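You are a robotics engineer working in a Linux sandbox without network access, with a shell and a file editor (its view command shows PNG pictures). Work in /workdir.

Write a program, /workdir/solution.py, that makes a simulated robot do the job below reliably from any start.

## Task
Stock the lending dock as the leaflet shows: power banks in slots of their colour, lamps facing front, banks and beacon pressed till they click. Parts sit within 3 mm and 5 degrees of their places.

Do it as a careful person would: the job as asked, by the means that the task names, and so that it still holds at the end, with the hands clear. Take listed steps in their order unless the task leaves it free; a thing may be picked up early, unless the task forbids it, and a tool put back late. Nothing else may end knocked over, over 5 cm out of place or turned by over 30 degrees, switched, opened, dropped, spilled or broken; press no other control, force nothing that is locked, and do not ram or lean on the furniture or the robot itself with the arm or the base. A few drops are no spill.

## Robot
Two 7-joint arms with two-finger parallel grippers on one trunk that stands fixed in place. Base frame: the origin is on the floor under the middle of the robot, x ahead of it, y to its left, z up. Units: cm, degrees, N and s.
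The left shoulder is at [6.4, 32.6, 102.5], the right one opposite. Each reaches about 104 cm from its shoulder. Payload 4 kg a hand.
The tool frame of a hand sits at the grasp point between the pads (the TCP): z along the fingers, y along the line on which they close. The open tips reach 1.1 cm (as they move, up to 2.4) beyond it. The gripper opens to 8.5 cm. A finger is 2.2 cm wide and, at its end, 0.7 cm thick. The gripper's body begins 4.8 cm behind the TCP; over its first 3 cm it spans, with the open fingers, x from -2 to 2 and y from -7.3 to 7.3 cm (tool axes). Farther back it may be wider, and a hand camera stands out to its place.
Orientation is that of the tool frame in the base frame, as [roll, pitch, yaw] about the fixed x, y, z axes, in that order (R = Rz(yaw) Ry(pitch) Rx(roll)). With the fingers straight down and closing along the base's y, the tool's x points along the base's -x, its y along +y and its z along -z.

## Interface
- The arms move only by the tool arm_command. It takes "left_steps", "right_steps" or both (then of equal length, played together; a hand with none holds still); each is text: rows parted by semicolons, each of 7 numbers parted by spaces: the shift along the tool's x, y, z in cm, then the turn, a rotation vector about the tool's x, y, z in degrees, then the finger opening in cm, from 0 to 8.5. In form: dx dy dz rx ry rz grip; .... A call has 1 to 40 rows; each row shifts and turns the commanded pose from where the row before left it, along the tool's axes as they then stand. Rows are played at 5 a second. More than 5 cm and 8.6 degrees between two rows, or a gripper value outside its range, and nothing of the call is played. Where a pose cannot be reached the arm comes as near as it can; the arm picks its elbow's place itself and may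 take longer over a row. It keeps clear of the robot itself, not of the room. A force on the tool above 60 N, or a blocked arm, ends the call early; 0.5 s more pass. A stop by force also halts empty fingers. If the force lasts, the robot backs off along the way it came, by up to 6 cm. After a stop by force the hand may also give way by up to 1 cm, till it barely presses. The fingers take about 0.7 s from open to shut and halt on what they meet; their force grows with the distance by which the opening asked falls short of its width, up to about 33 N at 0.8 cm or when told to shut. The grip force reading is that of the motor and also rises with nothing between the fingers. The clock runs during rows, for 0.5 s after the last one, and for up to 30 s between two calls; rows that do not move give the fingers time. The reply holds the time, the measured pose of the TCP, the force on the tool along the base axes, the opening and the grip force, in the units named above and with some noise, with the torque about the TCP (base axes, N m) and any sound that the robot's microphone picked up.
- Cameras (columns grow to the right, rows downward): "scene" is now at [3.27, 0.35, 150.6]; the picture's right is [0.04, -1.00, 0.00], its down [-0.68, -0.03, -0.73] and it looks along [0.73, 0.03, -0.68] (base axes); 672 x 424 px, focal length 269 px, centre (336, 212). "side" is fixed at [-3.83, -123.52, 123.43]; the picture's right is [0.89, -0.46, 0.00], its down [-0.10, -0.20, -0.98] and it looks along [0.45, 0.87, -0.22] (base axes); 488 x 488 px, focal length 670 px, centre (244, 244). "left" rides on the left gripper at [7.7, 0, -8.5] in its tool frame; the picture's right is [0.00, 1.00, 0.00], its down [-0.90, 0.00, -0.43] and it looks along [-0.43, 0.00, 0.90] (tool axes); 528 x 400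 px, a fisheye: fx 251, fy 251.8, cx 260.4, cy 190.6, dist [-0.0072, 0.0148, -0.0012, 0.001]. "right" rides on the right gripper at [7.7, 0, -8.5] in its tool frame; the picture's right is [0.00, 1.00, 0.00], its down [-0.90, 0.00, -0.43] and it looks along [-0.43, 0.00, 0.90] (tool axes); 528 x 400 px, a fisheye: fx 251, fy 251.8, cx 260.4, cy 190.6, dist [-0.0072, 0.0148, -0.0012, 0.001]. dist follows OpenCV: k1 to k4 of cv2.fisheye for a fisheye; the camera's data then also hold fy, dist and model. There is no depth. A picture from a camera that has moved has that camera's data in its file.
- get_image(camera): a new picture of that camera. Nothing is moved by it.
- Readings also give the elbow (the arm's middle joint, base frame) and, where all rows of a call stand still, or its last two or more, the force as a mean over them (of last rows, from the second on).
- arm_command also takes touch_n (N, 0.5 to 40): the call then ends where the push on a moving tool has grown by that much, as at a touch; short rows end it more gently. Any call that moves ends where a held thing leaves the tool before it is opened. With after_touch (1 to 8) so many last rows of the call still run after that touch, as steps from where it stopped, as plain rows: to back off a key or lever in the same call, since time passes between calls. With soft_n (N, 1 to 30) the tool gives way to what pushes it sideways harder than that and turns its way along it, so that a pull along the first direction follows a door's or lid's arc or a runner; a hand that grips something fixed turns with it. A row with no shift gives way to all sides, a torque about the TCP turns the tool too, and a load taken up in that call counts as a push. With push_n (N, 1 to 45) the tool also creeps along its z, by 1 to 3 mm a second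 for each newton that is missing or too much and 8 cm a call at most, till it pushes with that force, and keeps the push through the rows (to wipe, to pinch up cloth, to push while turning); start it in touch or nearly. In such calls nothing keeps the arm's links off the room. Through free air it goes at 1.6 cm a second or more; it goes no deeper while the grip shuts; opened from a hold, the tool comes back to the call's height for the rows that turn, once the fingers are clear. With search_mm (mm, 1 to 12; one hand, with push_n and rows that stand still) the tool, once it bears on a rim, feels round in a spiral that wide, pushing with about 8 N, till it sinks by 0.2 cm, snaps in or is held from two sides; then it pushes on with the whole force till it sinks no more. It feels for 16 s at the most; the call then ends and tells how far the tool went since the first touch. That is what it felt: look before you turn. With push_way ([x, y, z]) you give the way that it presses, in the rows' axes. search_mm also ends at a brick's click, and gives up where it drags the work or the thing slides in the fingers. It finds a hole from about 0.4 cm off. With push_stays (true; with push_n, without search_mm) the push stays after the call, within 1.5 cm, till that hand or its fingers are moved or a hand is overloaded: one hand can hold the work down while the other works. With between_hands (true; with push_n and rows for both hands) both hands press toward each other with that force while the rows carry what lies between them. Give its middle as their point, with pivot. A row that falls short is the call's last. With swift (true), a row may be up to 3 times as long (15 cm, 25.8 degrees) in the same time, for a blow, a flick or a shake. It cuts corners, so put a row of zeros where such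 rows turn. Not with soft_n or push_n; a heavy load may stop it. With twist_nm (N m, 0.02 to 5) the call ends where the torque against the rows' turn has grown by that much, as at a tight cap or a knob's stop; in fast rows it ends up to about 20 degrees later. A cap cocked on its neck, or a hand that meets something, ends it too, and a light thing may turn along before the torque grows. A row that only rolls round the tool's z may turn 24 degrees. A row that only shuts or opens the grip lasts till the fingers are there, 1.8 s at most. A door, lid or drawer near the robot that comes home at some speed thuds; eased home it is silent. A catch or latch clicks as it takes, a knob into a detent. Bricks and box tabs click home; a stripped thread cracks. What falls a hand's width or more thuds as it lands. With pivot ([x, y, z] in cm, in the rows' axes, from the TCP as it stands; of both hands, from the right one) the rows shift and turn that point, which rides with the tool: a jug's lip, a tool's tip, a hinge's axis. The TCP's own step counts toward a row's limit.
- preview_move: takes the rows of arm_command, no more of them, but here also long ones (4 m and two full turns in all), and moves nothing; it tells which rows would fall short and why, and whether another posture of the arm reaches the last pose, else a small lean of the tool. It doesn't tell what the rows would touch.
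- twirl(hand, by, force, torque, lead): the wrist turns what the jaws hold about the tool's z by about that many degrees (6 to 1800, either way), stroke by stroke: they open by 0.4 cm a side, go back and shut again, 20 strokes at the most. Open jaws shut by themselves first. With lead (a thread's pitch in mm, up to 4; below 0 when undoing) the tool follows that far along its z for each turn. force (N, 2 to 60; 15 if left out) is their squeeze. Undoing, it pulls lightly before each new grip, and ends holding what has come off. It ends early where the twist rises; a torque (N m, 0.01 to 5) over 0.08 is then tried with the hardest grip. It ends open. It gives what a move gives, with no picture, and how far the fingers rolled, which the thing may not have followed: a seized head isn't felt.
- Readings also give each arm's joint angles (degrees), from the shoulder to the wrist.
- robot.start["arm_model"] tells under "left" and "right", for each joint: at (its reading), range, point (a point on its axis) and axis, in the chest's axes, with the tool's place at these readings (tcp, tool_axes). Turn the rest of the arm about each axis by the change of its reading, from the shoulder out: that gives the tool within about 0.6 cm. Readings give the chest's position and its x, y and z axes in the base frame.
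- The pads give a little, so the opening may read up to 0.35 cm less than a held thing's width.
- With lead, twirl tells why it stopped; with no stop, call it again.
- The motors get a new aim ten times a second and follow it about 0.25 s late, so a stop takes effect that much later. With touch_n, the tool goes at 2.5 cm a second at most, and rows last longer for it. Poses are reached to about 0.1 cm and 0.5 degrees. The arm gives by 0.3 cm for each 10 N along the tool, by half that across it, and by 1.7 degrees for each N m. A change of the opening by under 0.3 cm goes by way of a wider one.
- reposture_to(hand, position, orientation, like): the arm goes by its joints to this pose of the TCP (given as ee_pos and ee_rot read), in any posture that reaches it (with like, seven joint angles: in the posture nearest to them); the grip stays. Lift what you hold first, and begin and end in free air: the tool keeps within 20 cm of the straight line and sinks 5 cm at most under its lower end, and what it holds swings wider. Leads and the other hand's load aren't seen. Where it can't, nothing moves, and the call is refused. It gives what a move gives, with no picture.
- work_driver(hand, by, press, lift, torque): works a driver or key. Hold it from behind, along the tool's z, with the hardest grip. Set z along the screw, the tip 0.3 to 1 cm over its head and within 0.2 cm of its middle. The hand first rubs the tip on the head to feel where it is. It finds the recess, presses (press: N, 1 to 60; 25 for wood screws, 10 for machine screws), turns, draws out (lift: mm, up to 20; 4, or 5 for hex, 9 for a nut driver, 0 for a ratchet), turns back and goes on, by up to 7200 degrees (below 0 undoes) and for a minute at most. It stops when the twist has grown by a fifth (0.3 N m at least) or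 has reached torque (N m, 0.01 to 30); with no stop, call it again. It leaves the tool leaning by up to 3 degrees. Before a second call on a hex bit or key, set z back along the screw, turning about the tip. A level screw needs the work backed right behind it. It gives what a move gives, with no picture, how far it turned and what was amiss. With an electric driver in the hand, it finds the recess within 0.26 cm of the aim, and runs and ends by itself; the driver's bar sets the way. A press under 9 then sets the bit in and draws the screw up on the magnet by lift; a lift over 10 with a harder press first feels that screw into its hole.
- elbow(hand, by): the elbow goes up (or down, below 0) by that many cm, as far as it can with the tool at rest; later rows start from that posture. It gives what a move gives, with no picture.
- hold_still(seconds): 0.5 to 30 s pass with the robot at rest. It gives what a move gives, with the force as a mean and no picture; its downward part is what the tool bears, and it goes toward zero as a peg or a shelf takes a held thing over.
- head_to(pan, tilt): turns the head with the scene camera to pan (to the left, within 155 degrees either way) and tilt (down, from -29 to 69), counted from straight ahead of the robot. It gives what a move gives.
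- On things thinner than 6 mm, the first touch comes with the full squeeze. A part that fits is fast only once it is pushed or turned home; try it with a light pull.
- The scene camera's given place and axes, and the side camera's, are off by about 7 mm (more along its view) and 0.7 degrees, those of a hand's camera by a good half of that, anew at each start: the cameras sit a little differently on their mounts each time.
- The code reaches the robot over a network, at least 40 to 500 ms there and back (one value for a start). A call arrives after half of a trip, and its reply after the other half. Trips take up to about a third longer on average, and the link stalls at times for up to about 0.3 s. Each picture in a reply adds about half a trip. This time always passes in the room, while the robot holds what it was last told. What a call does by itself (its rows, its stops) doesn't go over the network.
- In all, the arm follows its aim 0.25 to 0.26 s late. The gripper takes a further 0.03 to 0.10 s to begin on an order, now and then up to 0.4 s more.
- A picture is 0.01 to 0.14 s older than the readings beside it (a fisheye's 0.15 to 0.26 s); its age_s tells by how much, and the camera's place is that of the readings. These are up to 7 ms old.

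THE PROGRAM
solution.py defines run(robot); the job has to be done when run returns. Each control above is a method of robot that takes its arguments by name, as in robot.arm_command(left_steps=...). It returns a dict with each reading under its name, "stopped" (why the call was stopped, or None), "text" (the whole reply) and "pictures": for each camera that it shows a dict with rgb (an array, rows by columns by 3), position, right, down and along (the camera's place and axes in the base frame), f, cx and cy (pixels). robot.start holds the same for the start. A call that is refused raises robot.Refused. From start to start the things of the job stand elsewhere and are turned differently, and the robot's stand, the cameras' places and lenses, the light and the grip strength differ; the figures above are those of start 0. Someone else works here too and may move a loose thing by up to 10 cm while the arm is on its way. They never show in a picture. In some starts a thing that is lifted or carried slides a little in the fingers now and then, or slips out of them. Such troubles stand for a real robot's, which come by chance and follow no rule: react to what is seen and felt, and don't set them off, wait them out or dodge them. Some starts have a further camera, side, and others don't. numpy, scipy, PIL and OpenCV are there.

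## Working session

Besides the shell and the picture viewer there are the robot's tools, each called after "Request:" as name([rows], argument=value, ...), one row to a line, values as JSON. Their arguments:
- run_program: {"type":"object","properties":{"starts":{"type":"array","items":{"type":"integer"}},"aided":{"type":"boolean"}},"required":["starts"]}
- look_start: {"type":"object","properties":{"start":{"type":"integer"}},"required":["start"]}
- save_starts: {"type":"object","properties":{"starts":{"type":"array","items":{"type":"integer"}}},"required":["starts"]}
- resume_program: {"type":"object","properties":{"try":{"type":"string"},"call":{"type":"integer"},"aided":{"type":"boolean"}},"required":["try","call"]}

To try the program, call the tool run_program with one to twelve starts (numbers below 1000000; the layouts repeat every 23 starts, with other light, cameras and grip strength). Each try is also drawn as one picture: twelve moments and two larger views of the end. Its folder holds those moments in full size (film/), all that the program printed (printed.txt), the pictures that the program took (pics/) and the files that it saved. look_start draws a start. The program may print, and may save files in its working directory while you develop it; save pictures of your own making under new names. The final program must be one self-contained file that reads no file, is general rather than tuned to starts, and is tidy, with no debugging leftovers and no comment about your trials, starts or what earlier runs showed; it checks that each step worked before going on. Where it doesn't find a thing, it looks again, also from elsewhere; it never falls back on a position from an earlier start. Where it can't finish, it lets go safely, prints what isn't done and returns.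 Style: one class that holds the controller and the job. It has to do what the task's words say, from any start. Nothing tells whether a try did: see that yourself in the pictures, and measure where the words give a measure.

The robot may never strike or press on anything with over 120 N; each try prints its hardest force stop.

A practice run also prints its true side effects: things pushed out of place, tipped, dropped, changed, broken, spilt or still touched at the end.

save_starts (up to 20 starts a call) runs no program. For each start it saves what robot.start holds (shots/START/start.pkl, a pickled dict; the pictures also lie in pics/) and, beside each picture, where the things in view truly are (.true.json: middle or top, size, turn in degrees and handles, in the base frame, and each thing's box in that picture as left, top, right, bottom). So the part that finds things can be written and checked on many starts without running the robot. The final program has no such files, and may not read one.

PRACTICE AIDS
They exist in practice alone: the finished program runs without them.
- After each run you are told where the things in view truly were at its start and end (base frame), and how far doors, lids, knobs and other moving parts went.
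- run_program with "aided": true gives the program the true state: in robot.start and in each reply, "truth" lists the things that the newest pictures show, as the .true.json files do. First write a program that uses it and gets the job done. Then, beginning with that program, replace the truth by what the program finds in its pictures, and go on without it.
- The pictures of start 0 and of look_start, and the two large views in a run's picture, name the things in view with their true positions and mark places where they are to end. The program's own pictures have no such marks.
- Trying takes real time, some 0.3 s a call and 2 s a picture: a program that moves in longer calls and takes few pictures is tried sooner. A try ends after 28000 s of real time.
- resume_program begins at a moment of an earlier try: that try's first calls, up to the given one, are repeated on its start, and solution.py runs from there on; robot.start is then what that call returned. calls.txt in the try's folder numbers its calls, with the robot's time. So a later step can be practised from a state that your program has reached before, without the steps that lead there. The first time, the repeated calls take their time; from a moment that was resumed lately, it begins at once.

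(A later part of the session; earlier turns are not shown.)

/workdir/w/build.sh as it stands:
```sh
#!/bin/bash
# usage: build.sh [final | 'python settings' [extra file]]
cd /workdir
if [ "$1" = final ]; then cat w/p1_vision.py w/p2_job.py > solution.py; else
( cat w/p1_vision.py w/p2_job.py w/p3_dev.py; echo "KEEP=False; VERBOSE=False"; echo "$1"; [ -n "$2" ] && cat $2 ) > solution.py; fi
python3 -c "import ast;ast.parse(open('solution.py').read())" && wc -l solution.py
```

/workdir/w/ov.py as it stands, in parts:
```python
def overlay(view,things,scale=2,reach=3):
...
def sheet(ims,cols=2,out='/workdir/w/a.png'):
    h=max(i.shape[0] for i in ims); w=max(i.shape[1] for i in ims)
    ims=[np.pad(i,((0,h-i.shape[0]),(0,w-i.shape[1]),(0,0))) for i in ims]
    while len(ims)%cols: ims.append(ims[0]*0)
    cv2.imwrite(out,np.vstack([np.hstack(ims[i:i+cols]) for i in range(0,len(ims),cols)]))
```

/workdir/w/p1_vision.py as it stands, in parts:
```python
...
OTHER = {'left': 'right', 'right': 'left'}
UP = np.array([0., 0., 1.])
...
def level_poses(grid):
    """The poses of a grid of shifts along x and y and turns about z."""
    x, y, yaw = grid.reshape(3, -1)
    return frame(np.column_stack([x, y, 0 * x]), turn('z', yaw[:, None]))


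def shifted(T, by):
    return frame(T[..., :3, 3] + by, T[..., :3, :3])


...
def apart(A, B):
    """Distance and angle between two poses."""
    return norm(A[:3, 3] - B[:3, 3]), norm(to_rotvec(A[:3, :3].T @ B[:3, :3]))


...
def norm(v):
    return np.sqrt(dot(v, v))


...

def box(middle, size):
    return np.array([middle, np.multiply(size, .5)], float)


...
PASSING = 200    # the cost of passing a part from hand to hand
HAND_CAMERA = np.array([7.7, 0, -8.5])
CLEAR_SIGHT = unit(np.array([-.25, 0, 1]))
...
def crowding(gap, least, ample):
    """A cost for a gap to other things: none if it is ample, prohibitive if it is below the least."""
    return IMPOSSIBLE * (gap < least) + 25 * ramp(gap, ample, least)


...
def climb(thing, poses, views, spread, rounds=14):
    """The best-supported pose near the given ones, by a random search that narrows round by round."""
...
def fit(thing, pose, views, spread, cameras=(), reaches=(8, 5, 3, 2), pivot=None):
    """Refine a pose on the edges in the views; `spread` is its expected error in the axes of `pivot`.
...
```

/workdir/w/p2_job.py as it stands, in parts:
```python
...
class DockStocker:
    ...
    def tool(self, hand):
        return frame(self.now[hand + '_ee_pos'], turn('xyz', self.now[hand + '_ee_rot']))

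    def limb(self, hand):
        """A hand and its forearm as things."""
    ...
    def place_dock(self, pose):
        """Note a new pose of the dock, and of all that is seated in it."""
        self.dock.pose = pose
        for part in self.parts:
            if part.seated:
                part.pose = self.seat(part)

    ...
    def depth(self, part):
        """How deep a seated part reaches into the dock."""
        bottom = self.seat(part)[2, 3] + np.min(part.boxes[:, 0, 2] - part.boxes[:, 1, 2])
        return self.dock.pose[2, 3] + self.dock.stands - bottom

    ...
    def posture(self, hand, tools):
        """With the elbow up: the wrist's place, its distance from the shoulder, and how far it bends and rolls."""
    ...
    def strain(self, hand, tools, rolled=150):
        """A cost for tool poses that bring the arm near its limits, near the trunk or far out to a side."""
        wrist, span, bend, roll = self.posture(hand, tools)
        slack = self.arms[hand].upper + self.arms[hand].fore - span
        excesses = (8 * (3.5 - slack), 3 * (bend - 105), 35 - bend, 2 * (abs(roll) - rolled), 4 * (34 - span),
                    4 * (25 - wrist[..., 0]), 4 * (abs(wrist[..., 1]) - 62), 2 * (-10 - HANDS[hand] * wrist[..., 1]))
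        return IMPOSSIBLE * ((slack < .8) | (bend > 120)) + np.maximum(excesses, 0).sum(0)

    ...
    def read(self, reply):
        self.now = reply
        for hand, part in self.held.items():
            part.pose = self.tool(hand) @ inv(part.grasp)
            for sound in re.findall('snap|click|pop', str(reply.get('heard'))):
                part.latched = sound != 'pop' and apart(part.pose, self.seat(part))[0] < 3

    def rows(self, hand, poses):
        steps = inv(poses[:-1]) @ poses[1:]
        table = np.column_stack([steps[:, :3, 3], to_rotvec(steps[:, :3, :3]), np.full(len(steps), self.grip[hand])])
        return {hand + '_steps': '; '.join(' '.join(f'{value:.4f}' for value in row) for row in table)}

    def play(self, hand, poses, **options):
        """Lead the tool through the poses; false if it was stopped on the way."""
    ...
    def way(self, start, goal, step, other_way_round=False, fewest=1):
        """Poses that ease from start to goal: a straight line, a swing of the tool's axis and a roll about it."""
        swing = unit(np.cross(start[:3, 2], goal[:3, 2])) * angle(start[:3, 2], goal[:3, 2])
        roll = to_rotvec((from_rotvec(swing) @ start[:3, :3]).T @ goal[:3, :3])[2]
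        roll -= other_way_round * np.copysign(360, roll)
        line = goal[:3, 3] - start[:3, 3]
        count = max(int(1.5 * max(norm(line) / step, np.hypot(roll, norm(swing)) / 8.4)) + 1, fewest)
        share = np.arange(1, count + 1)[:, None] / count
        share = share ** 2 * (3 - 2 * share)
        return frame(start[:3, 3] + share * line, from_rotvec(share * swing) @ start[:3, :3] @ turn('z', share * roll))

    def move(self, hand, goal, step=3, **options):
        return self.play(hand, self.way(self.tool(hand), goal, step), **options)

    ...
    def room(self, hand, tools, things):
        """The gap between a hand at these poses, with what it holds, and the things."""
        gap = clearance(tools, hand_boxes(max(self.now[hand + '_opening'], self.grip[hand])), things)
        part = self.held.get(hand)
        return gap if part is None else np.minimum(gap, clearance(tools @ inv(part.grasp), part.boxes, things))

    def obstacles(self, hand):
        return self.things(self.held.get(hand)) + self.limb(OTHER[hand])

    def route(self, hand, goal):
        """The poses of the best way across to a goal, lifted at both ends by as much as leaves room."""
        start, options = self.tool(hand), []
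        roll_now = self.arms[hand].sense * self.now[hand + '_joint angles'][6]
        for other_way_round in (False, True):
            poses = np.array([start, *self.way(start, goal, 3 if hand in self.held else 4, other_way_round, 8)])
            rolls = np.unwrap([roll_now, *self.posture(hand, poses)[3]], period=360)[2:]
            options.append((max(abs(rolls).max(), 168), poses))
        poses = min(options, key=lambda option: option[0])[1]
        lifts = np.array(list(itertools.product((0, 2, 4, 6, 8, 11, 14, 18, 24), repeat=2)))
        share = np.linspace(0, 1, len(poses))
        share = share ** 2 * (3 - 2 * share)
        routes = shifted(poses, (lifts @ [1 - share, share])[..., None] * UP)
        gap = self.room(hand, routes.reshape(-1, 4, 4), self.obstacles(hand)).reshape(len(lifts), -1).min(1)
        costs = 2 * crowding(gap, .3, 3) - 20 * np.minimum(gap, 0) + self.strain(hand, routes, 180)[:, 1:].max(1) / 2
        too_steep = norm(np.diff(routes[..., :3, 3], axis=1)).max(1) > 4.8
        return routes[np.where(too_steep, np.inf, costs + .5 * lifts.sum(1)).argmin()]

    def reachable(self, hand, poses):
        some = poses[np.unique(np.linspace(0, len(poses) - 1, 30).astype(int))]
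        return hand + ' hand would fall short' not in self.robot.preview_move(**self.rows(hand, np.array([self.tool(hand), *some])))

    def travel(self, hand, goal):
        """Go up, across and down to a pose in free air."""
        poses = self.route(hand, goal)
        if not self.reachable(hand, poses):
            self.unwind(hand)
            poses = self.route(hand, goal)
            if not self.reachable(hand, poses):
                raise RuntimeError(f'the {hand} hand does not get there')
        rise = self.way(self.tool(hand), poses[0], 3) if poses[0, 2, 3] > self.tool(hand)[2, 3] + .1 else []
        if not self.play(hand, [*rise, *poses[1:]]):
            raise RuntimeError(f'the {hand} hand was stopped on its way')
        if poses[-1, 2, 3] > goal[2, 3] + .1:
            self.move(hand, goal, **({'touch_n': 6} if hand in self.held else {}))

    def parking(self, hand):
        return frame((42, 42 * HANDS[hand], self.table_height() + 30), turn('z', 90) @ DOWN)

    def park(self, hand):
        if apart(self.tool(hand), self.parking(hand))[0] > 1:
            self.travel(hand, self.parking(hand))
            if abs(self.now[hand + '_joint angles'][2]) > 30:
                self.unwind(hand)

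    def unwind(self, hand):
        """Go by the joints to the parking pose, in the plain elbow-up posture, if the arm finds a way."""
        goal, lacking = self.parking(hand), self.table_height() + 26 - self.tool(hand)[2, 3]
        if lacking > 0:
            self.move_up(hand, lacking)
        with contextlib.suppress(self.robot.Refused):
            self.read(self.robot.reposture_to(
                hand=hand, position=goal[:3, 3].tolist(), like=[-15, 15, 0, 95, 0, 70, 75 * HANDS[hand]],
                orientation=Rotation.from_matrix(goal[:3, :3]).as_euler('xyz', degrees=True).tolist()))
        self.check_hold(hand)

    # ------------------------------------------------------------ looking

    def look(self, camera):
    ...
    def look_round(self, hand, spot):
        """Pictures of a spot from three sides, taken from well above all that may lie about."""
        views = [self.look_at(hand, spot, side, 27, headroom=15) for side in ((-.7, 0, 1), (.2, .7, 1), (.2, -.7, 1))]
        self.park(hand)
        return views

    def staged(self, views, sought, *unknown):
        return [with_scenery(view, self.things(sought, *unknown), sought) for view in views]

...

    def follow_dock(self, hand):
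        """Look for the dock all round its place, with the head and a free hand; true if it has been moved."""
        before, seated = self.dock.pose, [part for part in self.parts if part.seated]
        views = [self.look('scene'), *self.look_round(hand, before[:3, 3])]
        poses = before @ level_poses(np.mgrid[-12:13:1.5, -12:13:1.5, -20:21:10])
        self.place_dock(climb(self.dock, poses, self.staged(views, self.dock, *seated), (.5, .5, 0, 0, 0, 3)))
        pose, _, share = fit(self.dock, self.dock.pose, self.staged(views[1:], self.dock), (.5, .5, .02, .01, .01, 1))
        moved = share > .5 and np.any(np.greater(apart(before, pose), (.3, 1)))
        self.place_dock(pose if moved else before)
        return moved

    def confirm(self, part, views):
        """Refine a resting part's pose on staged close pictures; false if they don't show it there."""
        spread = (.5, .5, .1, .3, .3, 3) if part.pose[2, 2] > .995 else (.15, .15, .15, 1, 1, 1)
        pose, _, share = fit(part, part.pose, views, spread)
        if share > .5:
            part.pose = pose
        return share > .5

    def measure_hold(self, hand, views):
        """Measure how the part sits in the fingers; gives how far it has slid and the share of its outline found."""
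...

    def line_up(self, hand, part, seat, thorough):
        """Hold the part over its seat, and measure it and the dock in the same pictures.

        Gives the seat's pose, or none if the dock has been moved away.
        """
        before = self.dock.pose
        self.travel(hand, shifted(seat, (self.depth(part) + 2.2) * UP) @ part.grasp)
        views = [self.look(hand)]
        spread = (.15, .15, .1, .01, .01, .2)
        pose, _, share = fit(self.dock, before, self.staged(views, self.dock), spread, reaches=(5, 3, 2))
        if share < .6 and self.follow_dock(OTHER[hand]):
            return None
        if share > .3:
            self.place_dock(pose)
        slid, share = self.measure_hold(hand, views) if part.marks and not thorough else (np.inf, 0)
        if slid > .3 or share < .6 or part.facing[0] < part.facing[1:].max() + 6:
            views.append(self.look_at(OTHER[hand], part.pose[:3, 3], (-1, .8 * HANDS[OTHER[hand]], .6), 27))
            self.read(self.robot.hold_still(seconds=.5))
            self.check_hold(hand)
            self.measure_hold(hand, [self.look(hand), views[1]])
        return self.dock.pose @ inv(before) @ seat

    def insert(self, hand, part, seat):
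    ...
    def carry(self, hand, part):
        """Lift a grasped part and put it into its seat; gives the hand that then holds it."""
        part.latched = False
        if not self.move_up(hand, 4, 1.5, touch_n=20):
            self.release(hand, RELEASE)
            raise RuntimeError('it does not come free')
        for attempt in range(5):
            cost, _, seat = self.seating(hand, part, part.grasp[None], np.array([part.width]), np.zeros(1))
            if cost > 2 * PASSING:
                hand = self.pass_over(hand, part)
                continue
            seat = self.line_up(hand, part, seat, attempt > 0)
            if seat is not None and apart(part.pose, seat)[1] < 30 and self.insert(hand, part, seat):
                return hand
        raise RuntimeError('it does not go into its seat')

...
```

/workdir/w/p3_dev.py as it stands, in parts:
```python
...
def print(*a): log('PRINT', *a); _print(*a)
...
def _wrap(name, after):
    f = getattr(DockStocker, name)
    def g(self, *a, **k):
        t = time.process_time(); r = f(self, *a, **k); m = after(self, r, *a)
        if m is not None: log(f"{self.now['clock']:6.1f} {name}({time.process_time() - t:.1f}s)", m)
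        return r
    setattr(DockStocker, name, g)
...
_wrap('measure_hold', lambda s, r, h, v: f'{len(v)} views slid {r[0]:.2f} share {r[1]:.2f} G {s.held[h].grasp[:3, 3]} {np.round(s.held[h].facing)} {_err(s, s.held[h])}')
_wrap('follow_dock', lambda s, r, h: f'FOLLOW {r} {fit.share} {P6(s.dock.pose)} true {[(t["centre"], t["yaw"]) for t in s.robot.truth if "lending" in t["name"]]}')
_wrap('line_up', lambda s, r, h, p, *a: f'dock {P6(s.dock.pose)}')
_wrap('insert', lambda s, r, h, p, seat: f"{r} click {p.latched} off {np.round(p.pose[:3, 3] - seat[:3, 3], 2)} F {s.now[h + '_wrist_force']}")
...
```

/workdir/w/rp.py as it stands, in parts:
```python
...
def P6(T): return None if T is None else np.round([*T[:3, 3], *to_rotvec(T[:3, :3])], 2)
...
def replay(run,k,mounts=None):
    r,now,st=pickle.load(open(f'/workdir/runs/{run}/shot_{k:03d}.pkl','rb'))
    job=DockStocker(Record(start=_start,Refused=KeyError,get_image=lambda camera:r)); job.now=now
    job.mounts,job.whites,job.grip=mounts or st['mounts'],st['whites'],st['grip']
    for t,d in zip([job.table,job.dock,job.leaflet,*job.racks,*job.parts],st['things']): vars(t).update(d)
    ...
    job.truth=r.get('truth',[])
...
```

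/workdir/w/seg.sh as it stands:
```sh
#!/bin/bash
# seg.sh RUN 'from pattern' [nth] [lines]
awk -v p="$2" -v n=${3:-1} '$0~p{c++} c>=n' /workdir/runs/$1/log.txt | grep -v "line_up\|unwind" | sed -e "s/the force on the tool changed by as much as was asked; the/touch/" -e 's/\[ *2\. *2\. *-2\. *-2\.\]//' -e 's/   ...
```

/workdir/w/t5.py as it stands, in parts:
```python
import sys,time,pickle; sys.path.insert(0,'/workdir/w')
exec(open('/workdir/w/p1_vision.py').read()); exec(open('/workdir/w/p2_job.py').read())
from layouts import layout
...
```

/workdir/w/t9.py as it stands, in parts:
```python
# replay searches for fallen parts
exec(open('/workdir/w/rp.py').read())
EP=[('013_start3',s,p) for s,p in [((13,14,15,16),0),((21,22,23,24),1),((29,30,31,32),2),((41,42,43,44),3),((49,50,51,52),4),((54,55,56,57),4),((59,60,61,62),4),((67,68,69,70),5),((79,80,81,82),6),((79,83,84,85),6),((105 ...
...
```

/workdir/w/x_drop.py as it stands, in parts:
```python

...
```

```bash
cd /workdir; python3 w/brief.py 021_ | grep -v "search(\|unwind\|PRINT pushed\|PRINT start\|first touch" | cut -c1-200 | head -50; echo; w/seg.sh 021_start208 'plan_pick.*beacon' 1 16 190;  echo; w/seg.sh 021_start204 'plan_pick.*beacon' 1 9 190
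```

```text
== 021_start203
[12]  122.0 confirm(0.0s) teal True 0.53 [ 7. 1. -2. -2.] err [-0.01 -0.08 -0.1 ] yaw -0.2 tilt 0.0/0
[24] DROPP PUSHED 4 [-18.7, -1.8, 0.2]
[24]  ! 153 308.3 right ['stopped in row 5 (right hand): the held thing left the tool; the commanded pose is now the'] [52.33, 3.01, 80.26] [0.4, 0.2, 0.5] 0.18
[27]  ! 170 349.5 right ['stopped in row 13 (right hand): the force on the tool passed its limit at 71 N (the readin'] [51.64, 0.43, 95.22] [-0.7, -0.2, 0.2] 8.36
[27] PRINT teal: the right hand was stopped on its way
[27]  ! 172 353.1 right ['stopped in row 13 (left hand): the force on the tool passed its limit at 67 N (the reading'] [48.08, -2.73, 95.49] [0.6, 0.0, -0.4] 8.48
[35]  ! 218 449.0 right ['stopped in row 11 (right hand): the force on the tool passed its limit at 74 N (the readin'] [50.96, 1.01, 94.18] [-0.5, -1.5, 0.0] 8.48
[35] PRINT teal: the right hand was stopped on its way
[62] PRINT The dock is stocked.
== 021_start204
[12]  122.7 confirm(0.0s) teal True 0.58 [ 5. -2. -2. -2.] err [-0. -0.09 -0.13] yaw -0.0 tilt 0.0/0
[28]  327.3 measure_hold(0.5s) 1 views slid 0.68 share 0.75 G [-0.05 0.05 4.7 ] [59. 17. -3. -2.] err [ 0.23 -0.03 -0.1 ] yaw -0.2 tilt 0.2/0
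[32] DROPP PUSHED 6 [-21.3, -0.8, 2.9]
[35]  PREVIEW left hand would fall short: row 24, 25, 26, 27, 28, 29, 30 (row 24: joint 4, 6 at its end (1 is at the shoulder); short by 0.7 cm and 12.0 degrees; no clear posture reaches the last
[41]  PREVIEW left hand would fall short: row 12, 13, 14, 15, 16 (row 12: joint 7 at its end (1 is at the shoulder); short by 2.1 cm and 3.0 degrees; another posture of the arm reaches the last p
[45]  517.0 measure_hold(2.1s) 2 views slid 0.40 share 0.73 G [-0.07 -0.28 3.99] [ 2. 2. -2. -2.] err [ 0.04 0.13 -0.2 ] yaw -0.4 tilt 0.3/0
[46]  545.8 confirm(0.1s) sign True 0.57 [ 2. 2. -2. -2.] err [-0.03 0.05 -0.01] yaw -0.1 tilt 0.0/2
[46] PRINT The dock is stocked.
== 021_start206
[24] DROPP PUSHED 4 [-22.7, -1.6, 3.0]
[46]  ! 293 581.6 right ['right hand out of reach, approached as far as the arm can: row 17 (row 17: joint 5 at its '] [42.93, -33.54, 103.09] [0.1, 0.5, -0.2] 8.51
[46] PRINT The dock is stocked.
== 021_start208
[30] DROPP PUSHED 6 [-22.2, 0.8, 2.2]
[30]  ! 200 412.1 left ['stopped in row 6 (left hand): the held thing left the tool; the commanded pose is now the '] [55.0, -9.44, 79.98] [0.9, 1.1, 0.1] 0.18
[38]  485.0 measure_hold(0.3s) 2 views slid 0.32 share 0.84 G [0.24 0. 1.96] [ 2. 2. -2. -2.] err [ 0.3 -0.14 -0.2 ] yaw 0.4 tilt 0.2/0
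[44] PRINT The dock is stocked.

 368.6 plan_pick(2.3s) beacon right at [0. 0. 1.76] z [-0. 0. -1.] cam [ 1. 0. -0.] w 2.5
[30r] 380.8 confirm(0.0s) beacon True 0.95 err [-0.13 0.06 -0.11] yaw 0.6 tilt 0.0/0
DROPP PUSHED 6 [-22.2, 0.8, 2.2]
 ! 200 412.1 left ['stopped in row 6 (left hand): the held thing left the tool; the commanded pose is now the '] [55.0, -9.44, 79.98] [0.9, 1.1, 0.1] 0.18
 ! 207 430.1 right ['stopped in row 3 (right hand): touch '] [66.24, -19.62, 90.72] [-0.7, 0.0, 1.0] 2.38
[31r][32s][33l][34l][35l] 461.7 follow_dock(5.9s) FOLLOW True 0.91 [ 65.25 -10.19 77.52 0. 0. -0.47] true [([65.3, -10.2, 77.5], -91.0)]
[36r][37l][38r] 485.0 measure_hold(0.3s) 2 views slid 0.32 share 0.84 G [0.24 0. 1.96] err [ 0.3 -0.14 -0.2 ] yaw 0.4 tilt 0.2/0
 ! 240 493.8 right ['heard: snap', 'stopped in row 6 (right hand): touch '] [71.08, -19.84, 84.15] [3.1, 0.8, 0.2] 2.38
 493.8 insert(0.1s) True click True off [ 0.17 -0.14 -0.14] F [3.1, 0.8, 0.2]
[39r] 497.0 confirm(0.0s) beacon True 0.97 err [ 0.12 -0.06 0.03] yaw -149.4 tilt 0.0/0
 497.0 plan_pick(0.9s) sign right at [ 0. -0.18 3.88] z [ 0. 0.42 -0.91] cam [ 0. -0.91 -0.42] w 0.6
[40r] 517.3 confirm(0.1s) sign True 0.99 err [ 0.08 0.16 -0.12] yaw 0.3 tilt 0.1/0
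[41r][42l][43r] 554.2 measure_hold(0.4s) 2 views slid 0.11 share 0.84 G [-0.07 -0.11 3.91] err [ 0.04 -0.04 -0.18] yaw -0.2 tilt 0.4/0
 ! 272 561.3 right ['stopped in row 5 (right hand): touch '] [71.38, -8.43, 87.98] [0.1, -1.4, 0.9] 0.6
 561.3 insert(0.0s) True click False off [ 0.06 -0.04 -0.16] F [0.1, -1.4, 0.9]
[44r] 564.4 confirm(0.1s) sign True 0.9 err [0.02 0.1 0. ] yaw 0.2 tilt 0.0/0

 351.4 plan_pick(1.0s) beacon right at [0. 0. 1.76] z [-0. 0. -1.] cam [ 1. 0. -0.] w 2.5
[32r] 366.0 confirm(0.0s) beacon True 0.97 err [ 0.06 -0.05 -0.04] yaw 1.5 tilt 0.0/0
DROPP PUSHED 6 [-21.3, -0.8, 2.9]
[33r][34s][35l] PREVIEW left hand would fall short: row 24, 25, 26, 27, 28, 29, 30 (row 24: joint 4, 6 at its end (1 is at the shoulder); short by 0.7 cm and 12.0 degrees; no clear posture r
[36l][37l] 441.2 follow_dock(8.2s) FOLLOW True 0.93 [ 58.01 -10.17 77.5 -0. -0. 0.92] true [([57.9, -10.1, 77.5], -89.0)]
[38r][39l][40r] 462.4 measure_hold(0.3s) 2 views slid 0.10 share 0.93 G [0. 0.07 1.83] err [ 0.1 -0.07 0.03] yaw 8.9 tilt 0.3/0
 ! 238 469.2 right ['heard: snap', 'stopped in row 5 (right hand): touch '] [63.96, -19.51, 84.17] [0.4, 0.5, 1.2] 2.37
 469.2 insert(0.0s) True click True off [ 0.07 -0.03 0.01] F [0.4, 0.5, 1.2]
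[41r] 472.1 confirm(0.0s) beacon True 0.92 err [ 0.01 -0.1 -0. ] yaw 8.4 tilt 0.0/0
```

```bash
cd /workdir; w/seg.sh 021_start203 'DROPP' 1 24 200; sed -n '150,175p' runs/021_start203/calls.txt | cut -c1-60 | tr '\n' ';'
```

```text
DROPP PUSHED 4 [-18.7, -1.8, 0.2]
 ! 153 308.3 right ['stopped in row 5 (right hand): the held thing left the tool; the commanded pose is now the'] [52.33, 3.01, 80.26] [0.4, 0.2, 0.5] 0.18
[25l][26s][27r] ! 170 349.5 right ['stopped in row 13 (right hand): the force on the tool passed its limit at 71 N (the readin'] [51.64, 0.43, 95.22] [-0.7, -0.2, 0.2] 8.36
PRINT teal: the right hand was stopped on its way
 ! 172 353.1 right ['stopped in row 13 (left hand): the force on the tool passed its limit at 67 N (the reading'] [48.08, -2.73, 95.49] [0.6, 0.0, -0.4] 8.48
[28s] 372.3 search(0.7s) teal [60.2 1.38 84.44 0. 0. 21.53] [ 3. 2. -2. -2.] err [ 1.1 -0.12 -1.96] yaw 15.5 tilt 0.0/7 [-0.74/0.05 0.53/0.7]
[29l][30l][31l] 400.9 search(3.7s) teal [59.1 1.49 86.4 0.41 -6.81 6.4 ] [18. 8. -0. -2.] err [ 0. -0.01 0. ] yaw 0.4 tilt 6.8/7 [-0.73/0.15 0.61/0.78]
 400.9 search(3.9s) teal [59.1 1.49 86.4 0.41 -6.81 6.4 ] [18. 8. -0. -2.] err [ 0. -0.01 0. ] yaw 0.4 tilt 6.8/7 [-0.73/0.15 0.61/0.78]
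 400.9 plan_pick(0.5s) teal left at [-0.02 0. 4.02] z [-0.09 0. -1. ] cam [ 1. 0. -0.09] w 6.0
[32l] 415.1 confirm(0.0s) teal True 0.98 [18. 8. -0. -2.] err [-0.04 -0.02 -0.03] yaw 0.4 tilt 7.1/7
[33l][34s][35r] ! 218 449.0 right ['stopped in row 11 (right hand): the force on the tool passed its limit at 74 N (the readin'] [50.96, 1.01, 94.18] [-0.5, -1.5, 0.0] 8.48
PRINT teal: the right hand was stopped on its way
 ! 224 469.1 left ['stopped in row 8 (left hand): touch c'] [34.47, -6.91, 83.1] [-0.7, 1.0, -0.6] 6.12
[36s] 479.3 search(0.4s) teal [34.57 -6.74 79.85 0. -0.01 2.56] [ 4. 3. -2. -2.] err [-0.23 -0.04 0.45] yaw 0.6 tilt 0.0/0 [0.96/1.0]
[37r][38r][39r] 510.2 search(1.9s) teal [34.84 -6.68 79.31 -0. -0.01 2.27] [12. 7. -3. -2.] err [ 0.04 0.02 -0.09] yaw 0.3 tilt 0.0/0 [0.77/1.0 0.9/0.99]
 510.2 plan_pick(0.5s) teal right at [-0. 0. 4.02] z [-0. 0. -1.] cam [-1. 0. 0.] w 6.0
[40r] 526.5 confirm(0.1s) teal True 1.0 [12. 7. -3. -2.] err [ 0.06 0.04 -0.19] yaw 0.4 tilt 0.1/0
[41r][42s][43l][44l][45l] 560.3 follow_dock(8.1s) FOLLOW True 0.95 [62.75 5.2 77.51 -0. -0. 0.7 ] true [([62.7, 5.2, 77.5], -89.0)]
[46r][47l][48r] 587.0 measure_hold(0.3s) 2 views slid 0.17 share 0.86 G [ 0.13 -0.04 3.91] [45. 17. -6. -2.] err [-0.04 0.02 -0.11] yaw -0.4 tilt 0.1/0
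 ! 289 593.9 right ['heard: snap', 'stopped in row 13 (right hand): touch'] [57.6, 5.1, 84.68] [-1.0, 0.1, -0.5] 6.0
 593.9 insert(0.0s) True click True off [0.06 0.02 0.02] F [-1.0, 0.1, -0.5]
[49r] 596.6 confirm(0.0s) teal True 0.69 [45. 17. -6. -2.] err [ 0.02 0.04 -0.05] yaw -0.2 tilt 0.0/0
 596.6 plan_pick(0.5s) red left at [-0. 0. 4.02] z [-0. 0. -1.] cam [ 1. 0. -0.] w 6.0
[50l] 621.4 confirm(0.0s) red True 0.96 [12. 5. -2. -2.] err [-0.02 0.02 -0.07] yaw -0.0 tilt 0.1/0
150 295.5 s arm_command;151 301.7 s arm_command;152 306.9 s arm_command;153 308.3 s arm_command;154 310.5 s arm_command;155 310.9 s preview_move;156 319.5 s arm_command;157 321.9 s arm_command;158 324.1 s arm_command;159 324.3 s preview_move;160 329.5 s arm_command;161 332.4 s arm_command;162 332.5 s get_image;163 332.8 s get_image;164 333.9 s preview_move;165 342.5 s arm_command;166 345.1 s arm_command;167 345.8 s arm_command;168 345.9 s get_image;169 346.5 s preview_move;170 349.5 s arm_command;171 350.0 s preview_move;172 353.1 s arm_command;173 354.0 s arm_command;174 355.8 s arm_command;175 356.1 s preview_move;
```

```bash
cd /workdir; cat > w/t6.py <<'E'
exec(open('/workdir/w/rp.py').read())
ims=[]
for k in (25,26,27,28,33,34,35,36):
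    j,v=replay('021_start203',k); ims.append(cv2.resize(overlay(v,[],1),(400,290)))
    print(k,v.camera,'L',P6(j.tool('left')),'R',P6(j.tool('right')),j.now['left_elbow'],j.now['right_elbow'],list(j.held))
sheet(ims,4)
E
python3 w/t6.py
```

```text
25 left L [  55.32    4.97   92.64 -179.9    -0.     -0.  ] R [  41.99  -41.8   103.83 -127.03  127.03    0.11] [29.66, 19.48, 134.5] [13.11, -32.62, 143.7] ['left']
26 scene L [  55.32    4.97   92.64 -179.9    -0.     -0.  ] R [  41.99  -41.8   103.83 -127.03  127.03    0.11] [29.66, 19.48, 134.5] [13.11, -32.62, 143.7] ['left']
27 right L [  55.33    4.97   92.68 -180.     -0.     -0.  ] R [ 47.71   4.27  94.62  -7.86 142.32   0.13] [29.66, 19.48, 134.5] [19.48, -18.88, 139.56] ['left']
28 scene L [  41.99   42.01  104.38  126.68 -127.57   -0.33] R [  41.99  -41.99  104.09 -127.34  127.12    0.33] [12.5, 36.87, 143.87] [13.01, -33.48, 143.94] []
33 left L [ 55.     4.82  92.52 179.62   0.17  -8.  ] R [  41.99  -41.97  104.08 -127.34  127.12    0.33] [30.18, 17.06, 132.9] [13.05, -33.47, 143.91] ['left']
34 scene L [ 55.     4.82  92.52 179.62   0.17  -8.  ] R [  41.99  -41.97  104.08 -127.34  127.12    0.33] [30.18, 17.06, 132.9] [13.05, -33.47, 143.91] ['left']
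35 right L [ 55.01   4.84  92.51 179.62   0.17  -8.  ] R [ 47.5    4.17  94.72  -7.93 142.21   0.06] [30.37, 17.0, 132.71] [21.1, -19.79, 139.53] ['left']
36 scene L [  41.97   42.1   104.08  127.13 -127.13   -0.11] R [  42.06  -42.04  104.06 -127.13  127.13   -0.11] [12.24, 36.94, 143.97] [12.55, -34.95, 144.17] []
```

View /workdir/w/a.png

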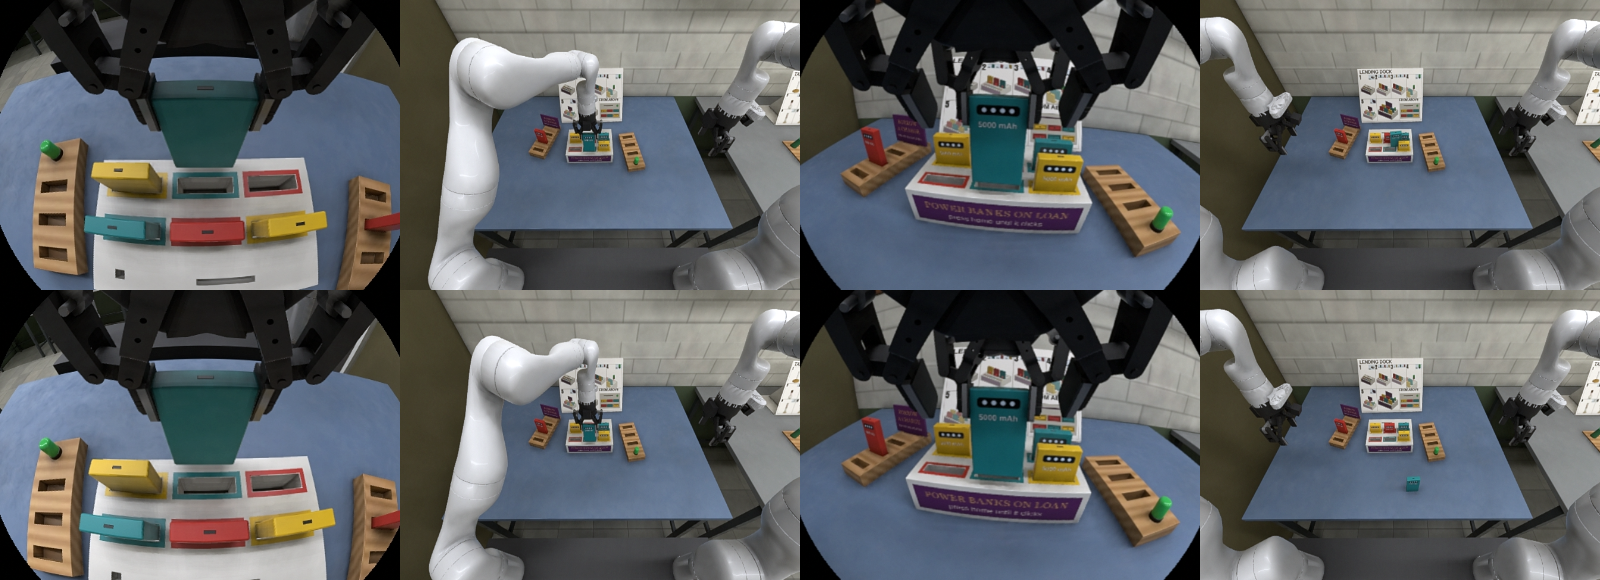

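```bash
cd /workdir; python3 - <<'E'
def rep(a,b):
    global s
    assert s.count(a)==1,(s.count(a),a); s=s.replace(a,b)
p='w/p2_job.py'; s=open(p).read()
old=s[s.index("    def route(self, hand, goal):"):s.index("    def parking(self, hand):")]
new='''    def reachable(self, hand, poses):
        some = poses[np.unique(np.linspace(0, len(poses) - 1, 30).astype(int))]
        preview = self.robot.preview_move(**self.rows(hand, np.array([self.tool(hand), *some])))
        return hand + ' hand would fall short' not in preview['text']

    def route(self, hand, goal):
        """The poses of the best way across to a goal, lifted at both ends to leave room; none if no way is free."""
        start, options = self.tool(hand), []
        roll_now = self.arms[hand].sense * self.now[hand + '_joint angles'][6]
        for other_way_round in (False, True):
            poses = np.array([start, *self.way(start, goal, 3 if hand in self.held else 4, other_way_round, 8)])
            rolls = np.unwrap([roll_now, *self.posture(hand, poses)[3]], period=360)[2:]
            options.append((max(abs(rolls).max(), 168), poses))
        poses = min(options, key=lambda option: option[0])[1]
        lifts, share = np.array(list(itertools.product(LIFTS, LIFTS))), eased(np.linspace(0, 1, len(poses)))
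        routes = shifted(poses, (lifts @ [1 - share, share])[..., None] * UP)
        gaps = self.room(hand, routes.reshape(-1, 4, 4), self.obstacles(hand)).reshape(len(lifts), -1).min(1)
        at_ends = [self.room(hand, shifted(end, np.outer(LIFTS, UP)), self.limb(OTHER[hand])) for end in (start, goal)]
        gaps = np.minimum(gaps, np.minimum.outer(*np.minimum.accumulate(at_ends, 1)).ravel())
        costs = 2 * crowding(gaps, .3, 3) + self.strain(hand, routes, 180)[:, 1:].max(1) / 2 + .5 * lifts.sum(1)
        usable = (gaps > 0) & (norm(np.diff(routes[..., :3, 3], axis=1)).max(1) < 4.8)
        best = routes[np.where(usable, costs, np.inf).argmin()]
        return best if usable.any() and self.reachable(hand, best) else None

    def travel(self, hand, goal):
        """Go up, across and down to a pose in free air, if need be by way of the parking pose."""
        poses = self.route(hand, goal)
        if poses is None:
            self.unwind(hand)
            poses = self.route(hand, goal)
        if poses is None:
            raise RuntimeError(f'the {hand} hand finds no free way')
        rise = self.way(self.tool(hand), poses[0], 3) if poses[0, 2, 3] > self.tool(hand)[2, 3] + .1 else []
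        if not self.play(hand, [*rise, *poses[1:]]):
            raise RuntimeError(f'the {hand} hand was stopped on its way')
        if poses[-1, 2, 3] > goal[2, 3] + .1:
            self.move(hand, goal, **({'touch_n': 6} if hand in self.held else {}))

'''
s=s.replace(old,new)
rep('''        share = np.arange(1, count + 1)[:, None] / count
        share = share ** 2 * (3 - 2 * share)
''','''        share = eased(np.arange(1, count + 1)[:, None] / count)
''')
old=s[s.index("    def follow_dock("):s.index("    def confirm(")]
rep(old,'''    def follow_dock(self, hand):
        """Look for the dock all round its place, with the head and this free hand."""
        before, seated = self.dock.pose, [part for part in self.parts if part.seated]
        self.park(OTHER[hand])
        views = [self.look('scene'), *self.look_round(hand, before[:3, 3])]
        poses = before @ level_poses(np.mgrid[-12:13:1.5, -12:13:1.5, -20:21:10])
        self.place_dock(climb(self.dock, poses, self.staged(views, self.dock, *seated), (.5, .5, 0, 0, 0, 3)))
        pose, _, share = fit(self.dock, self.dock.pose, self.staged(views[1:], self.dock), (.5, .5, .02, .01, .01, 1))
        self.place_dock(pose if share > .5 else before)

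''')
rep('''        Gives the seat's pose, or none if the dock has been moved away.
''','''        Gives the seat's pose, or none if the dock had to be looked for first.
''')
rep('''        if share < .6 and self.follow_dock(OTHER[hand]):
            return None
''','''        if share < .6 and not thorough:
            self.follow_dock(OTHER[hand])
            return None
''')
open(p,'w').write(s)
p='w/p1_vision.py'; s=open(p).read()
rep('''def box(middle, size):''','''def eased(share):
    """A share of the time as a share of the way, for a move that starts and ends gently."""
    return share ** 2 * (3 - 2 * share)


def box(middle, size):''')
rep('''HAND_CAMERA = ''','''LIFTS = (0, 2, 4, 6, 8, 11, 14, 18, 24)
HAND_CAMERA = ''')
open(p,'w').write(s)
p='w/p3_dev.py'; s=open(p).read()
rep("_wrap('line_up',","_wrap('route', lambda s, r, h, g: f'DROPP NO ROUTE {h} from {P6(s.tool(h))} to {P6(g)}' if r is None else (lambda gap: f'DROPP tight route {h} {gap:.2f}' if gap < .6 else None)(s.room(h, r, s.obstacles(h)).min()))\n_wrap('line_up',")
open(p,'w').write(s)
E
python3 - <<'E'
import pickle
r,now,st=pickle.load(open('/workdir/runs/021_start203/shot_025.pkl','rb')); print([k for k in r][:40])
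E
grep -h PREVIEW runs/02*/log.txt | cut -c1-400 | head -2; grep -n "preview" w/*.py | cut -c1-200 | head
```

```text
['stopped', 'text', 'taken', 'truth', 'pictures']
   PREVIEW left hand would fall short: row 24, 25, 26, 27, 28, 29, 30 (row 24: joint 4, 6 at its end (1 is at the shoulder); short by 0.7 cm and 12.0 degrees; no clear posture reaches the last pose from here; it does with the tool turned by [-11.0, -9.0, 5.0] degrees about the base axes)
   PREVIEW left hand would fall short: row 12, 13, 14, 15, 16 (row 12: joint 7 at its end (1 is at the shoulder); short by 2.1 cm and 3.0 degrees; another posture of the arm reaches the last pose)
w/p2_job.py:172:        preview = self.robot.preview_move(**self.rows(hand, np.array([self.tool(hand), *some])))
w/p2_job.py:173:        return hand + ' hand would fall short' not in preview['text']
w/p3_dev.py:27:            elif name == 'preview_move':
```

```bash
cd /workdir; python3 - <<'E'
def rep(a,b):
    global s
    assert s.count(a)==1,(s.count(a),a); s=s.replace(a,b)
p='w/p2_job.py'; s=open(p).read()
old=s[s.index("    def line_up("):s.index("        slid, share = self.measure_hold(hand, views) if part.marks")]
rep(old,'''    def line_up(self, hand, part, seat, thorough):
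        """Hold the part over its seat, and measure it and the dock in the same pictures. Gives the seat's pose."""
        in_dock, spread = inv(self.dock.pose) @ seat, (.15, .15, .1, .01, .01, .2)
        for again in (False, True):
            if again:
                self.follow_dock(OTHER[hand])
            self.travel(hand, shifted(self.dock.pose @ in_dock, (self.depth(part) + 2.2) * UP) @ part.grasp)
            views = [self.look(hand)]
            pose, _, share = fit(self.dock, self.dock.pose, self.staged(views, self.dock), spread, reaches=(5, 3, 2))
            if share > .6:
                self.place_dock(pose)
                break
''')
rep("        return self.dock.pose @ inv(before) @ seat\n","        return self.dock.pose @ in_dock\n")
rep("if seat is not None and apart(part.pose, seat)[1] < 30","if apart(part.pose, seat)[1] < 30")
open(p,'w').write(s)
p='w/p3_dev.py'; s=open(p).read()
rep("f'FOLLOW {r} {fit.share}","f'DROPP FOLLOW {fit.share}")
open(p,'w').write(s)
E
w/build.sh "KEEP=True; VERBOSE=False; DROP=range(8); SEED=1; FRACTION=(0,1)" w/x_drop.py
```

```text
1349 solution.py
```

Request:
run_program(starts=[1,7,17,19,10,14], aided=true)

```text
start 1: the program ran to its end; ended at 1464 s after 634 calls; force stops 0; side effects: none; picture: runs/022_start1/film.png
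truly, at the start (base frame, cm): dock sign middle [64.6, 16.1, 80.3], turned -108.0 degrees; red power bank middle [57.7, -36.4, 80.2], turned -96.0 degrees; teal power bank middle [59.0, 17.9, 80.2], turned -108.0 degrees; yellow power bank middle [48.1, 21.4, 80.2], turned 72.0 degrees; yellow power bank middle [63.3, -37.0, 80.2], turned -96.0 degrees; red power bank middle [53.5, 19.7, 80.2], turned -108.0 degrees; teal power bank middle [52.0, -35.8, 80.2], turned 84.0 degrees; ready beacon middle [46.1, -35.2, 78.5], turned -96.0 degrees; returns rack middle [54.8, -36.1, 75.6], turned -96.0 degrees; lending dock middle [60.5, -10.0, 77.5], turned -90.0 degrees; returns rack middle [56.2, 18.8, 75.6], turned -108.0 degrees
truly, at the end (base frame, cm): dock sign middle [66.5, -8.0, 84.2], turned -90.0 degrees; red power bank middle [60.7, -10.0, 80.8], turned -90.0 degrees; teal power bank middle [55.3, -10.0, 80.8], turned -90.0 degrees; yellow power bank middle [60.7, -2.0, 80.8], turned -90.0 degrees; yellow power bank middle [55.3, -18.0, 80.8], turned -91.0 degrees; red power bank middle [55.3, -2.0, 80.8], turned -90.0 degrees; teal power bank middle [60.7, -18.0, 80.8], turned -90.0 degrees; ready beacon middle [66.3, -19.5, 82.3], turned -92.0 degrees; returns rack middle [54.8, -36.1, 75.6], turned -96.0 degrees; returns rack middle [56.2, 18.8, 75.6], turned -108.0 degrees
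teal: it is not in the fingers
teal: the right hand finds no free way
teal: the right hand finds no free way
teal: the right hand finds no free way
teal: the right hand finds no free way
red: it is not in the fingers
yellow: it is not in the fingers
yellow: it is not in the fingers
teal: it is not in the fingers
red: it is not in the fingers
beacon: it is not in the fingers
sign: it is not in the fingers
The dock is stocked.

start 7: the program ran to its end; ended at 1798 s after 727 calls; force stops 0; side effects: none; picture: runs/022_start7/film.png
truly, at the start (base frame, cm): dock sign middle [69.9, 32.2, 80.3], turned -71.0 degrees; red power bank middle [59.9, -25.1, 80.2], turned -105.0 degrees; teal power bank middle [64.3, 30.3, 80.2], turned -71.0 degrees; yellow power bank middle [53.5, 26.6, 80.2], turned 109.0 degrees; yellow power bank middle [65.3, -26.5, 80.2], turned -105.0 degrees; red power bank middle [58.9, 28.5, 80.2], turned -71.0 degrees; teal power bank middle [54.4, -23.6, 80.2], turned 75.0 degrees; ready beacon middle [48.6, -22.1, 78.5], turned -105.0 degrees; returns rack middle [57.1, -24.3, 75.6], turned -105.0 degrees; returns rack middle [61.6, 29.4, 75.6], turned -71.0 degrees; lending dock middle [60.5, 0.0, 77.5], turned -90.0 degrees
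truly, at the end (base frame, cm): dock sign middle [76.0, 9.6, 74.3], turned -102.0 degrees; red power bank middle [60.7, 0.0, 80.8], turned -90.0 degrees; teal power bank middle [55.3, 0.0, 80.8], turned -91.0 degrees; yellow power bank middle [60.7, 8.0, 80.8], turned -90.0 degrees; yellow power bank middle [55.3, -8.0, 80.8], turned -90.0 degrees; red power bank middle [55.3, 8.0, 80.8], turned -90.0 degrees; teal power bank middle [60.7, -8.0, 80.8], turned -90.0 degrees; ready beacon middle [66.3, -9.5, 82.3], turned -87.0 degrees; returns rack middle [57.1, -24.3, 75.6], turned -105.0 degrees; returns rack middle [61.5, 29.4, 75.6], turned -72.0 degrees
teal: it is not in the fingers
red: it is not in the fingers
yellow: it is not in the fingers
yellow: it is not in the fingers
teal: it is not in the fingers
red: it is not in the fingers
beacon: it is not in the fingers
sign: it is not in the fingers
sign: it lay hemmed in and had to be pushed clear
sign: it lay hemmed in and had to be pushed clear
sign: it lay hemmed in and had to be pushed clear
sign: it lay hemmed in and had to be pushed clear
sign: it lay hemmed in and had to be pushed clear
sign: it lay hemmed in and had to be pushed clear
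sign: it lay hemmed in and had to be pushed clear
Not in the dock: sign

start 17: the program ran to its end; ended at 1381 s after 655 calls; force stops 0; side effects: none; picture: runs/022_start17/film.png
truly, at the start (base frame, cm): dock sign middle [60.0, 34.2, 80.3], turned -88.0 degrees; red power bank middle [71.2, -16.7, 80.2], turned -96.0 degrees; teal power bank middle [54.1, 34.0, 80.2], turned -88.0 degrees; yellow power bank middle [42.7, 33.6, 80.2], turned 92.0 degrees; yellow power bank middle [76.8, -17.3, 80.2], turned -96.0 degrees; red power bank middle [48.4, 33.8, 80.2], turned -88.0 degrees; teal power bank middle [65.6, -16.1, 80.2], turned 84.0 degrees; ready beacon middle [59.6, -15.5, 78.5], turned -96.0 degrees; returns rack middle [51.2, 33.9, 75.6], turned -88.0 degrees; returns rack middle [68.4, -16.4, 75.6], turned -96.0 degrees; lending dock middle [60.5, 10.0, 77.5], turned -90.0 degrees
truly, at the end (base frame, cm): dock sign middle [66.5, 12.0, 84.2], turned -90.0 degrees; red power bank middle [60.7, 10.0, 80.8], turned -90.0 degrees; teal power bank middle [55.3, 10.0, 80.8], turned -90.0 degrees; yellow power bank middle [60.7, 18.0, 80.8], turned -90.0 degrees; yellow power bank middle [55.3, 2.0, 80.8], turned -89.0 degrees; red power bank middle [55.3, 18.0, 80.8], turned -90.0 degrees; teal power bank middle [60.7, 2.0, 80.8], turned -90.0 degrees; ready beacon middle [66.3, 0.5, 82.3], turned -89.0 degrees; returns rack middle [51.2, 33.9, 75.6], turned -88.0 degrees
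teal: it is not in the fingers
teal: the hands find no way to pass it
red: it is not in the fingers
yellow: it is not in the fingers
yellow: it is not to be seen in its seat
yellow: it is not in the fingers
teal: it is not in the fingers
red: it is not in the fingers
beacon: it is not in the fingers
sign: it is not in the fingers
The dock is stocked.

start 19: the program ran to its end; ended at 2029 s after 787 calls; force stops 0; side effects: dock bank1 was dropped, not set down; dock bank4 was dropped, not set down; dock bank0 was dropped, not set down; dock bank2 was dropped, not set down; dock bank3 was dropped, not set down; dock bank5 was dropped, not set down; picture: runs/022_start19/film.png
truly, at the start (base frame, cm): dock sign middle [77.0, 30.9, 80.3], turned -106.0 degrees; red power bank middle [63.6, -18.8, 80.2], turned -81.0 degrees; teal power bank middle [71.3, 32.5, 80.2], turned -106.0 degrees; yellow power bank middle [60.4, 35.6, 80.2], turned 74.0 degrees; yellow power bank middle [69.1, -17.9, 80.2], turned -81.0 degrees; red power bank middle [65.8, 34.0, 80.2], turned -106.0 degrees; teal power bank middle [57.9, -19.7, 80.2], turned 99.0 degrees; ready beacon middle [52.0, -20.6, 78.5], turned -81.0 degrees; returns rack middle [60.7, -19.2, 75.6], turned -81.0 degrees; lending dock middle [60.5, 5.0, 77.5], turned -90.0 degrees; returns rack middle [68.5, 33.3, 75.6], turned -106.0 degrees
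truly, at the end (base frame, cm): dock sign middle [66.5, 6.9, 84.2], turned -90.0 degrees; red power bank middle [60.7, 5.0, 80.8], turned -89.0 degrees; teal power bank middle [55.3, 5.0, 80.8], turned -90.0 degrees; yellow power bank middle [60.7, 13.0, 80.8], turned -91.0 degrees; yellow power bank middle [55.3, -3.0, 80.8], turned -90.0 degrees; red power bank middle [55.3, 13.0, 80.8], turned -90.0 degrees; teal power bank middle [60.7, -3.0, 80.8], turned -90.0 degrees; ready beacon middle [66.3, -4.5, 82.3], turned -154.0 degrees; returns rack middle [68.6, 33.3, 75.6], turned -106.0 degrees; returns rack middle [60.7, -19.2, 75.6], turned -81.0 degrees
teal: it is not in the fingers
teal: it lay hemmed in and had to be pushed clear
red: it is not in the fingers
red: it is not in the fingers
yellow: it is not in the fingers
yellow: it is not in the fingers
teal: it is not in the fingers
red: it is not in the fingers
red: the right hand finds no free way
red: it is not in the fingers
beacon: it is not in the fingers
beacon: the hands find no way to pass it
sign: it is not in the fingers
The dock is stocked.

start 10: the program ran to its end; ended at 1283 s after 618 calls; force stops 0; side effects: dock bank3 was dropped, not set down; dock bank1 was dropped, not set down; dock bank0 was dropped, not set down; dock bank5 was dropped, not set down; picture: runs/022_start10/film.png
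truly, at the start (base frame, cm): dock sign middle [59.6, 25.1, 80.3], turned -99.0 degrees; red power bank middle [64.4, -25.8, 80.2], turned -69.0 degrees; teal power bank middle [53.8, 26.0, 80.2], turned -99.0 degrees; yellow power bank middle [42.5, 27.8, 80.2], turned 81.0 degrees; yellow power bank middle [69.6, -23.8, 80.2], turned -69.0 degrees; red power bank middle [48.1, 26.9, 80.2], turned -99.0 degrees; teal power bank middle [59.1, -27.9, 80.2], turned 111.0 degrees; ready beacon middle [53.5, -30.1, 78.5], turned -69.0 degrees; returns rack middle [61.7, -26.9, 75.6], turned -69.0 degrees; lending dock middle [55.5, 0.0, 77.5], turned -90.0 degrees; returns rack middle [50.9, 26.5, 75.6], turned -99.0 degrees; leaflet middle [87.4, -10.1, 87.3], turned -87.0 degrees
truly, at the end (base frame, cm): dock sign middle [61.5, 2.1, 84.2], turned -90.0 degrees; red power bank middle [55.7, 0.0, 80.8], turned -90.0 degrees; teal power bank middle [50.3, 0.0, 80.8], turned -90.0 degrees; yellow power bank middle [55.7, 8.0, 80.8], turned -90.0 degrees; yellow power bank middle [50.3, -8.0, 80.8], turned -89.0 degrees; red power bank middle [50.3, 8.0, 80.8], turned -90.0 degrees; teal power bank middle [55.7, -8.0, 80.8], turned -90.0 degrees; ready beacon middle [61.3, -9.5, 82.3], turned -87.0 degrees; returns rack middle [50.9, 26.5, 75.6], turned -99.0 degrees; returns rack middle [61.7, -26.9, 75.6], turned -69.0 degrees
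teal: it is not in the fingers
red: it is not in the fingers
yellow: it is not in the fingers
yellow: it is not in the fingers
yellow: it is not in the fingers
teal: it is not in the fingers
teal: it lay hemmed in and had to be pushed clear
red: it is not in the fingers
red: it is not to be seen in its seat
beacon: it is not in the fingers
sign: it is not in the fingers
The dock is stocked.

start 14: the program ran to its end; ended at 1994 s after 816 calls; force stops 0; side effects: dock bank2 was dropped, not set down; dock bank0 was dropped, not set down; dock bank1 was dropped, not set down; pressed on wall right with the arm or base; picture: runs/022_start14/film.png
truly, at the start (base frame, cm): dock sign middle [73.4, 18.3, 80.3], turned -121.0 degrees; red power bank middle [74.0, -34.0, 80.2], turned -121.0 degrees; teal power bank middle [68.4, 21.3, 80.2], turned -121.0 degrees; yellow power bank middle [58.6, 27.2, 80.2], turned 59.0 degrees; yellow power bank middle [78.8, -36.9, 80.2], turned -121.0 degrees; red power bank middle [63.5, 24.3, 80.2], turned -121.0 degrees; teal power bank middle [69.2, -31.1, 80.2], turned 59.0 degrees; ready beacon middle [64.0, -28.0, 78.5], turned -121.0 degrees; returns rack middle [71.6, -32.6, 75.6], turned -121.0 degrees; returns rack middle [65.9, 22.8, 75.6], turned -121.0 degrees; lending dock middle [65.5, -5.0, 77.5], turned -90.0 degrees
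truly, at the end (base frame, cm): dock sign middle [71.5, -3.0, 84.2], turned -90.0 degrees; red power bank middle [65.7, -5.0, 80.8], turned -90.0 degrees; teal power bank middle [60.3, -5.0, 80.8], turned -90.0 degrees; yellow power bank middle [53.4, 29.9, 76.9], turned 59.0 degrees; yellow power bank middle [95.1, 48.5, 74.8], turned -24.0 degrees; red power bank middle [60.3, 3.0, 80.8], turned -90.0 degrees; teal power bank middle [65.7, -13.0, 80.8], turned -90.0 degrees; ready beacon middle [71.3, -14.5, 82.3], turned -98.0 degrees; returns rack middle [71.6, -32.6, 75.6], turned -121.0 degrees; returns rack middle [65.9, 22.8, 75.6], turned -121.0 degrees
teal: it is not in the fingers
red: it is not in the fingers
red: the left hand finds no free way
red: it is not to be seen in its seat
yellow: it is not in the fingers
yellow: the left hand was stopped on its way
yellow: the left hand was stopped on its way
yellow: the left hand was stopped on its way
yellow: the left hand was stopped on its way
yellow: the left hand was stopped on its way
yellow: the left hand was stopped on its way
yellow: the left hand was stopped on its way
yellow: it is not in the fingers
yellow: it lay hemmed in and had to be pushed clear
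yellow: it lay hemmed in and had to be pushed clear
yellow: it lay hemmed in and had to be pushed clear
yellow: it lay hemmed in and had to be pushed clear
yellow: it lay hemmed in and had to be pushed clear
yellow: it lay hemmed in and had to be pushed clear
yellow: it lay hemmed in and had to be pushed clear
teal: it is not in the fingers
red: it is not in the fingers
beacon: it is not in the fingers
sign: it is not in the fingers
Not in the dock: yellow, yellow
```

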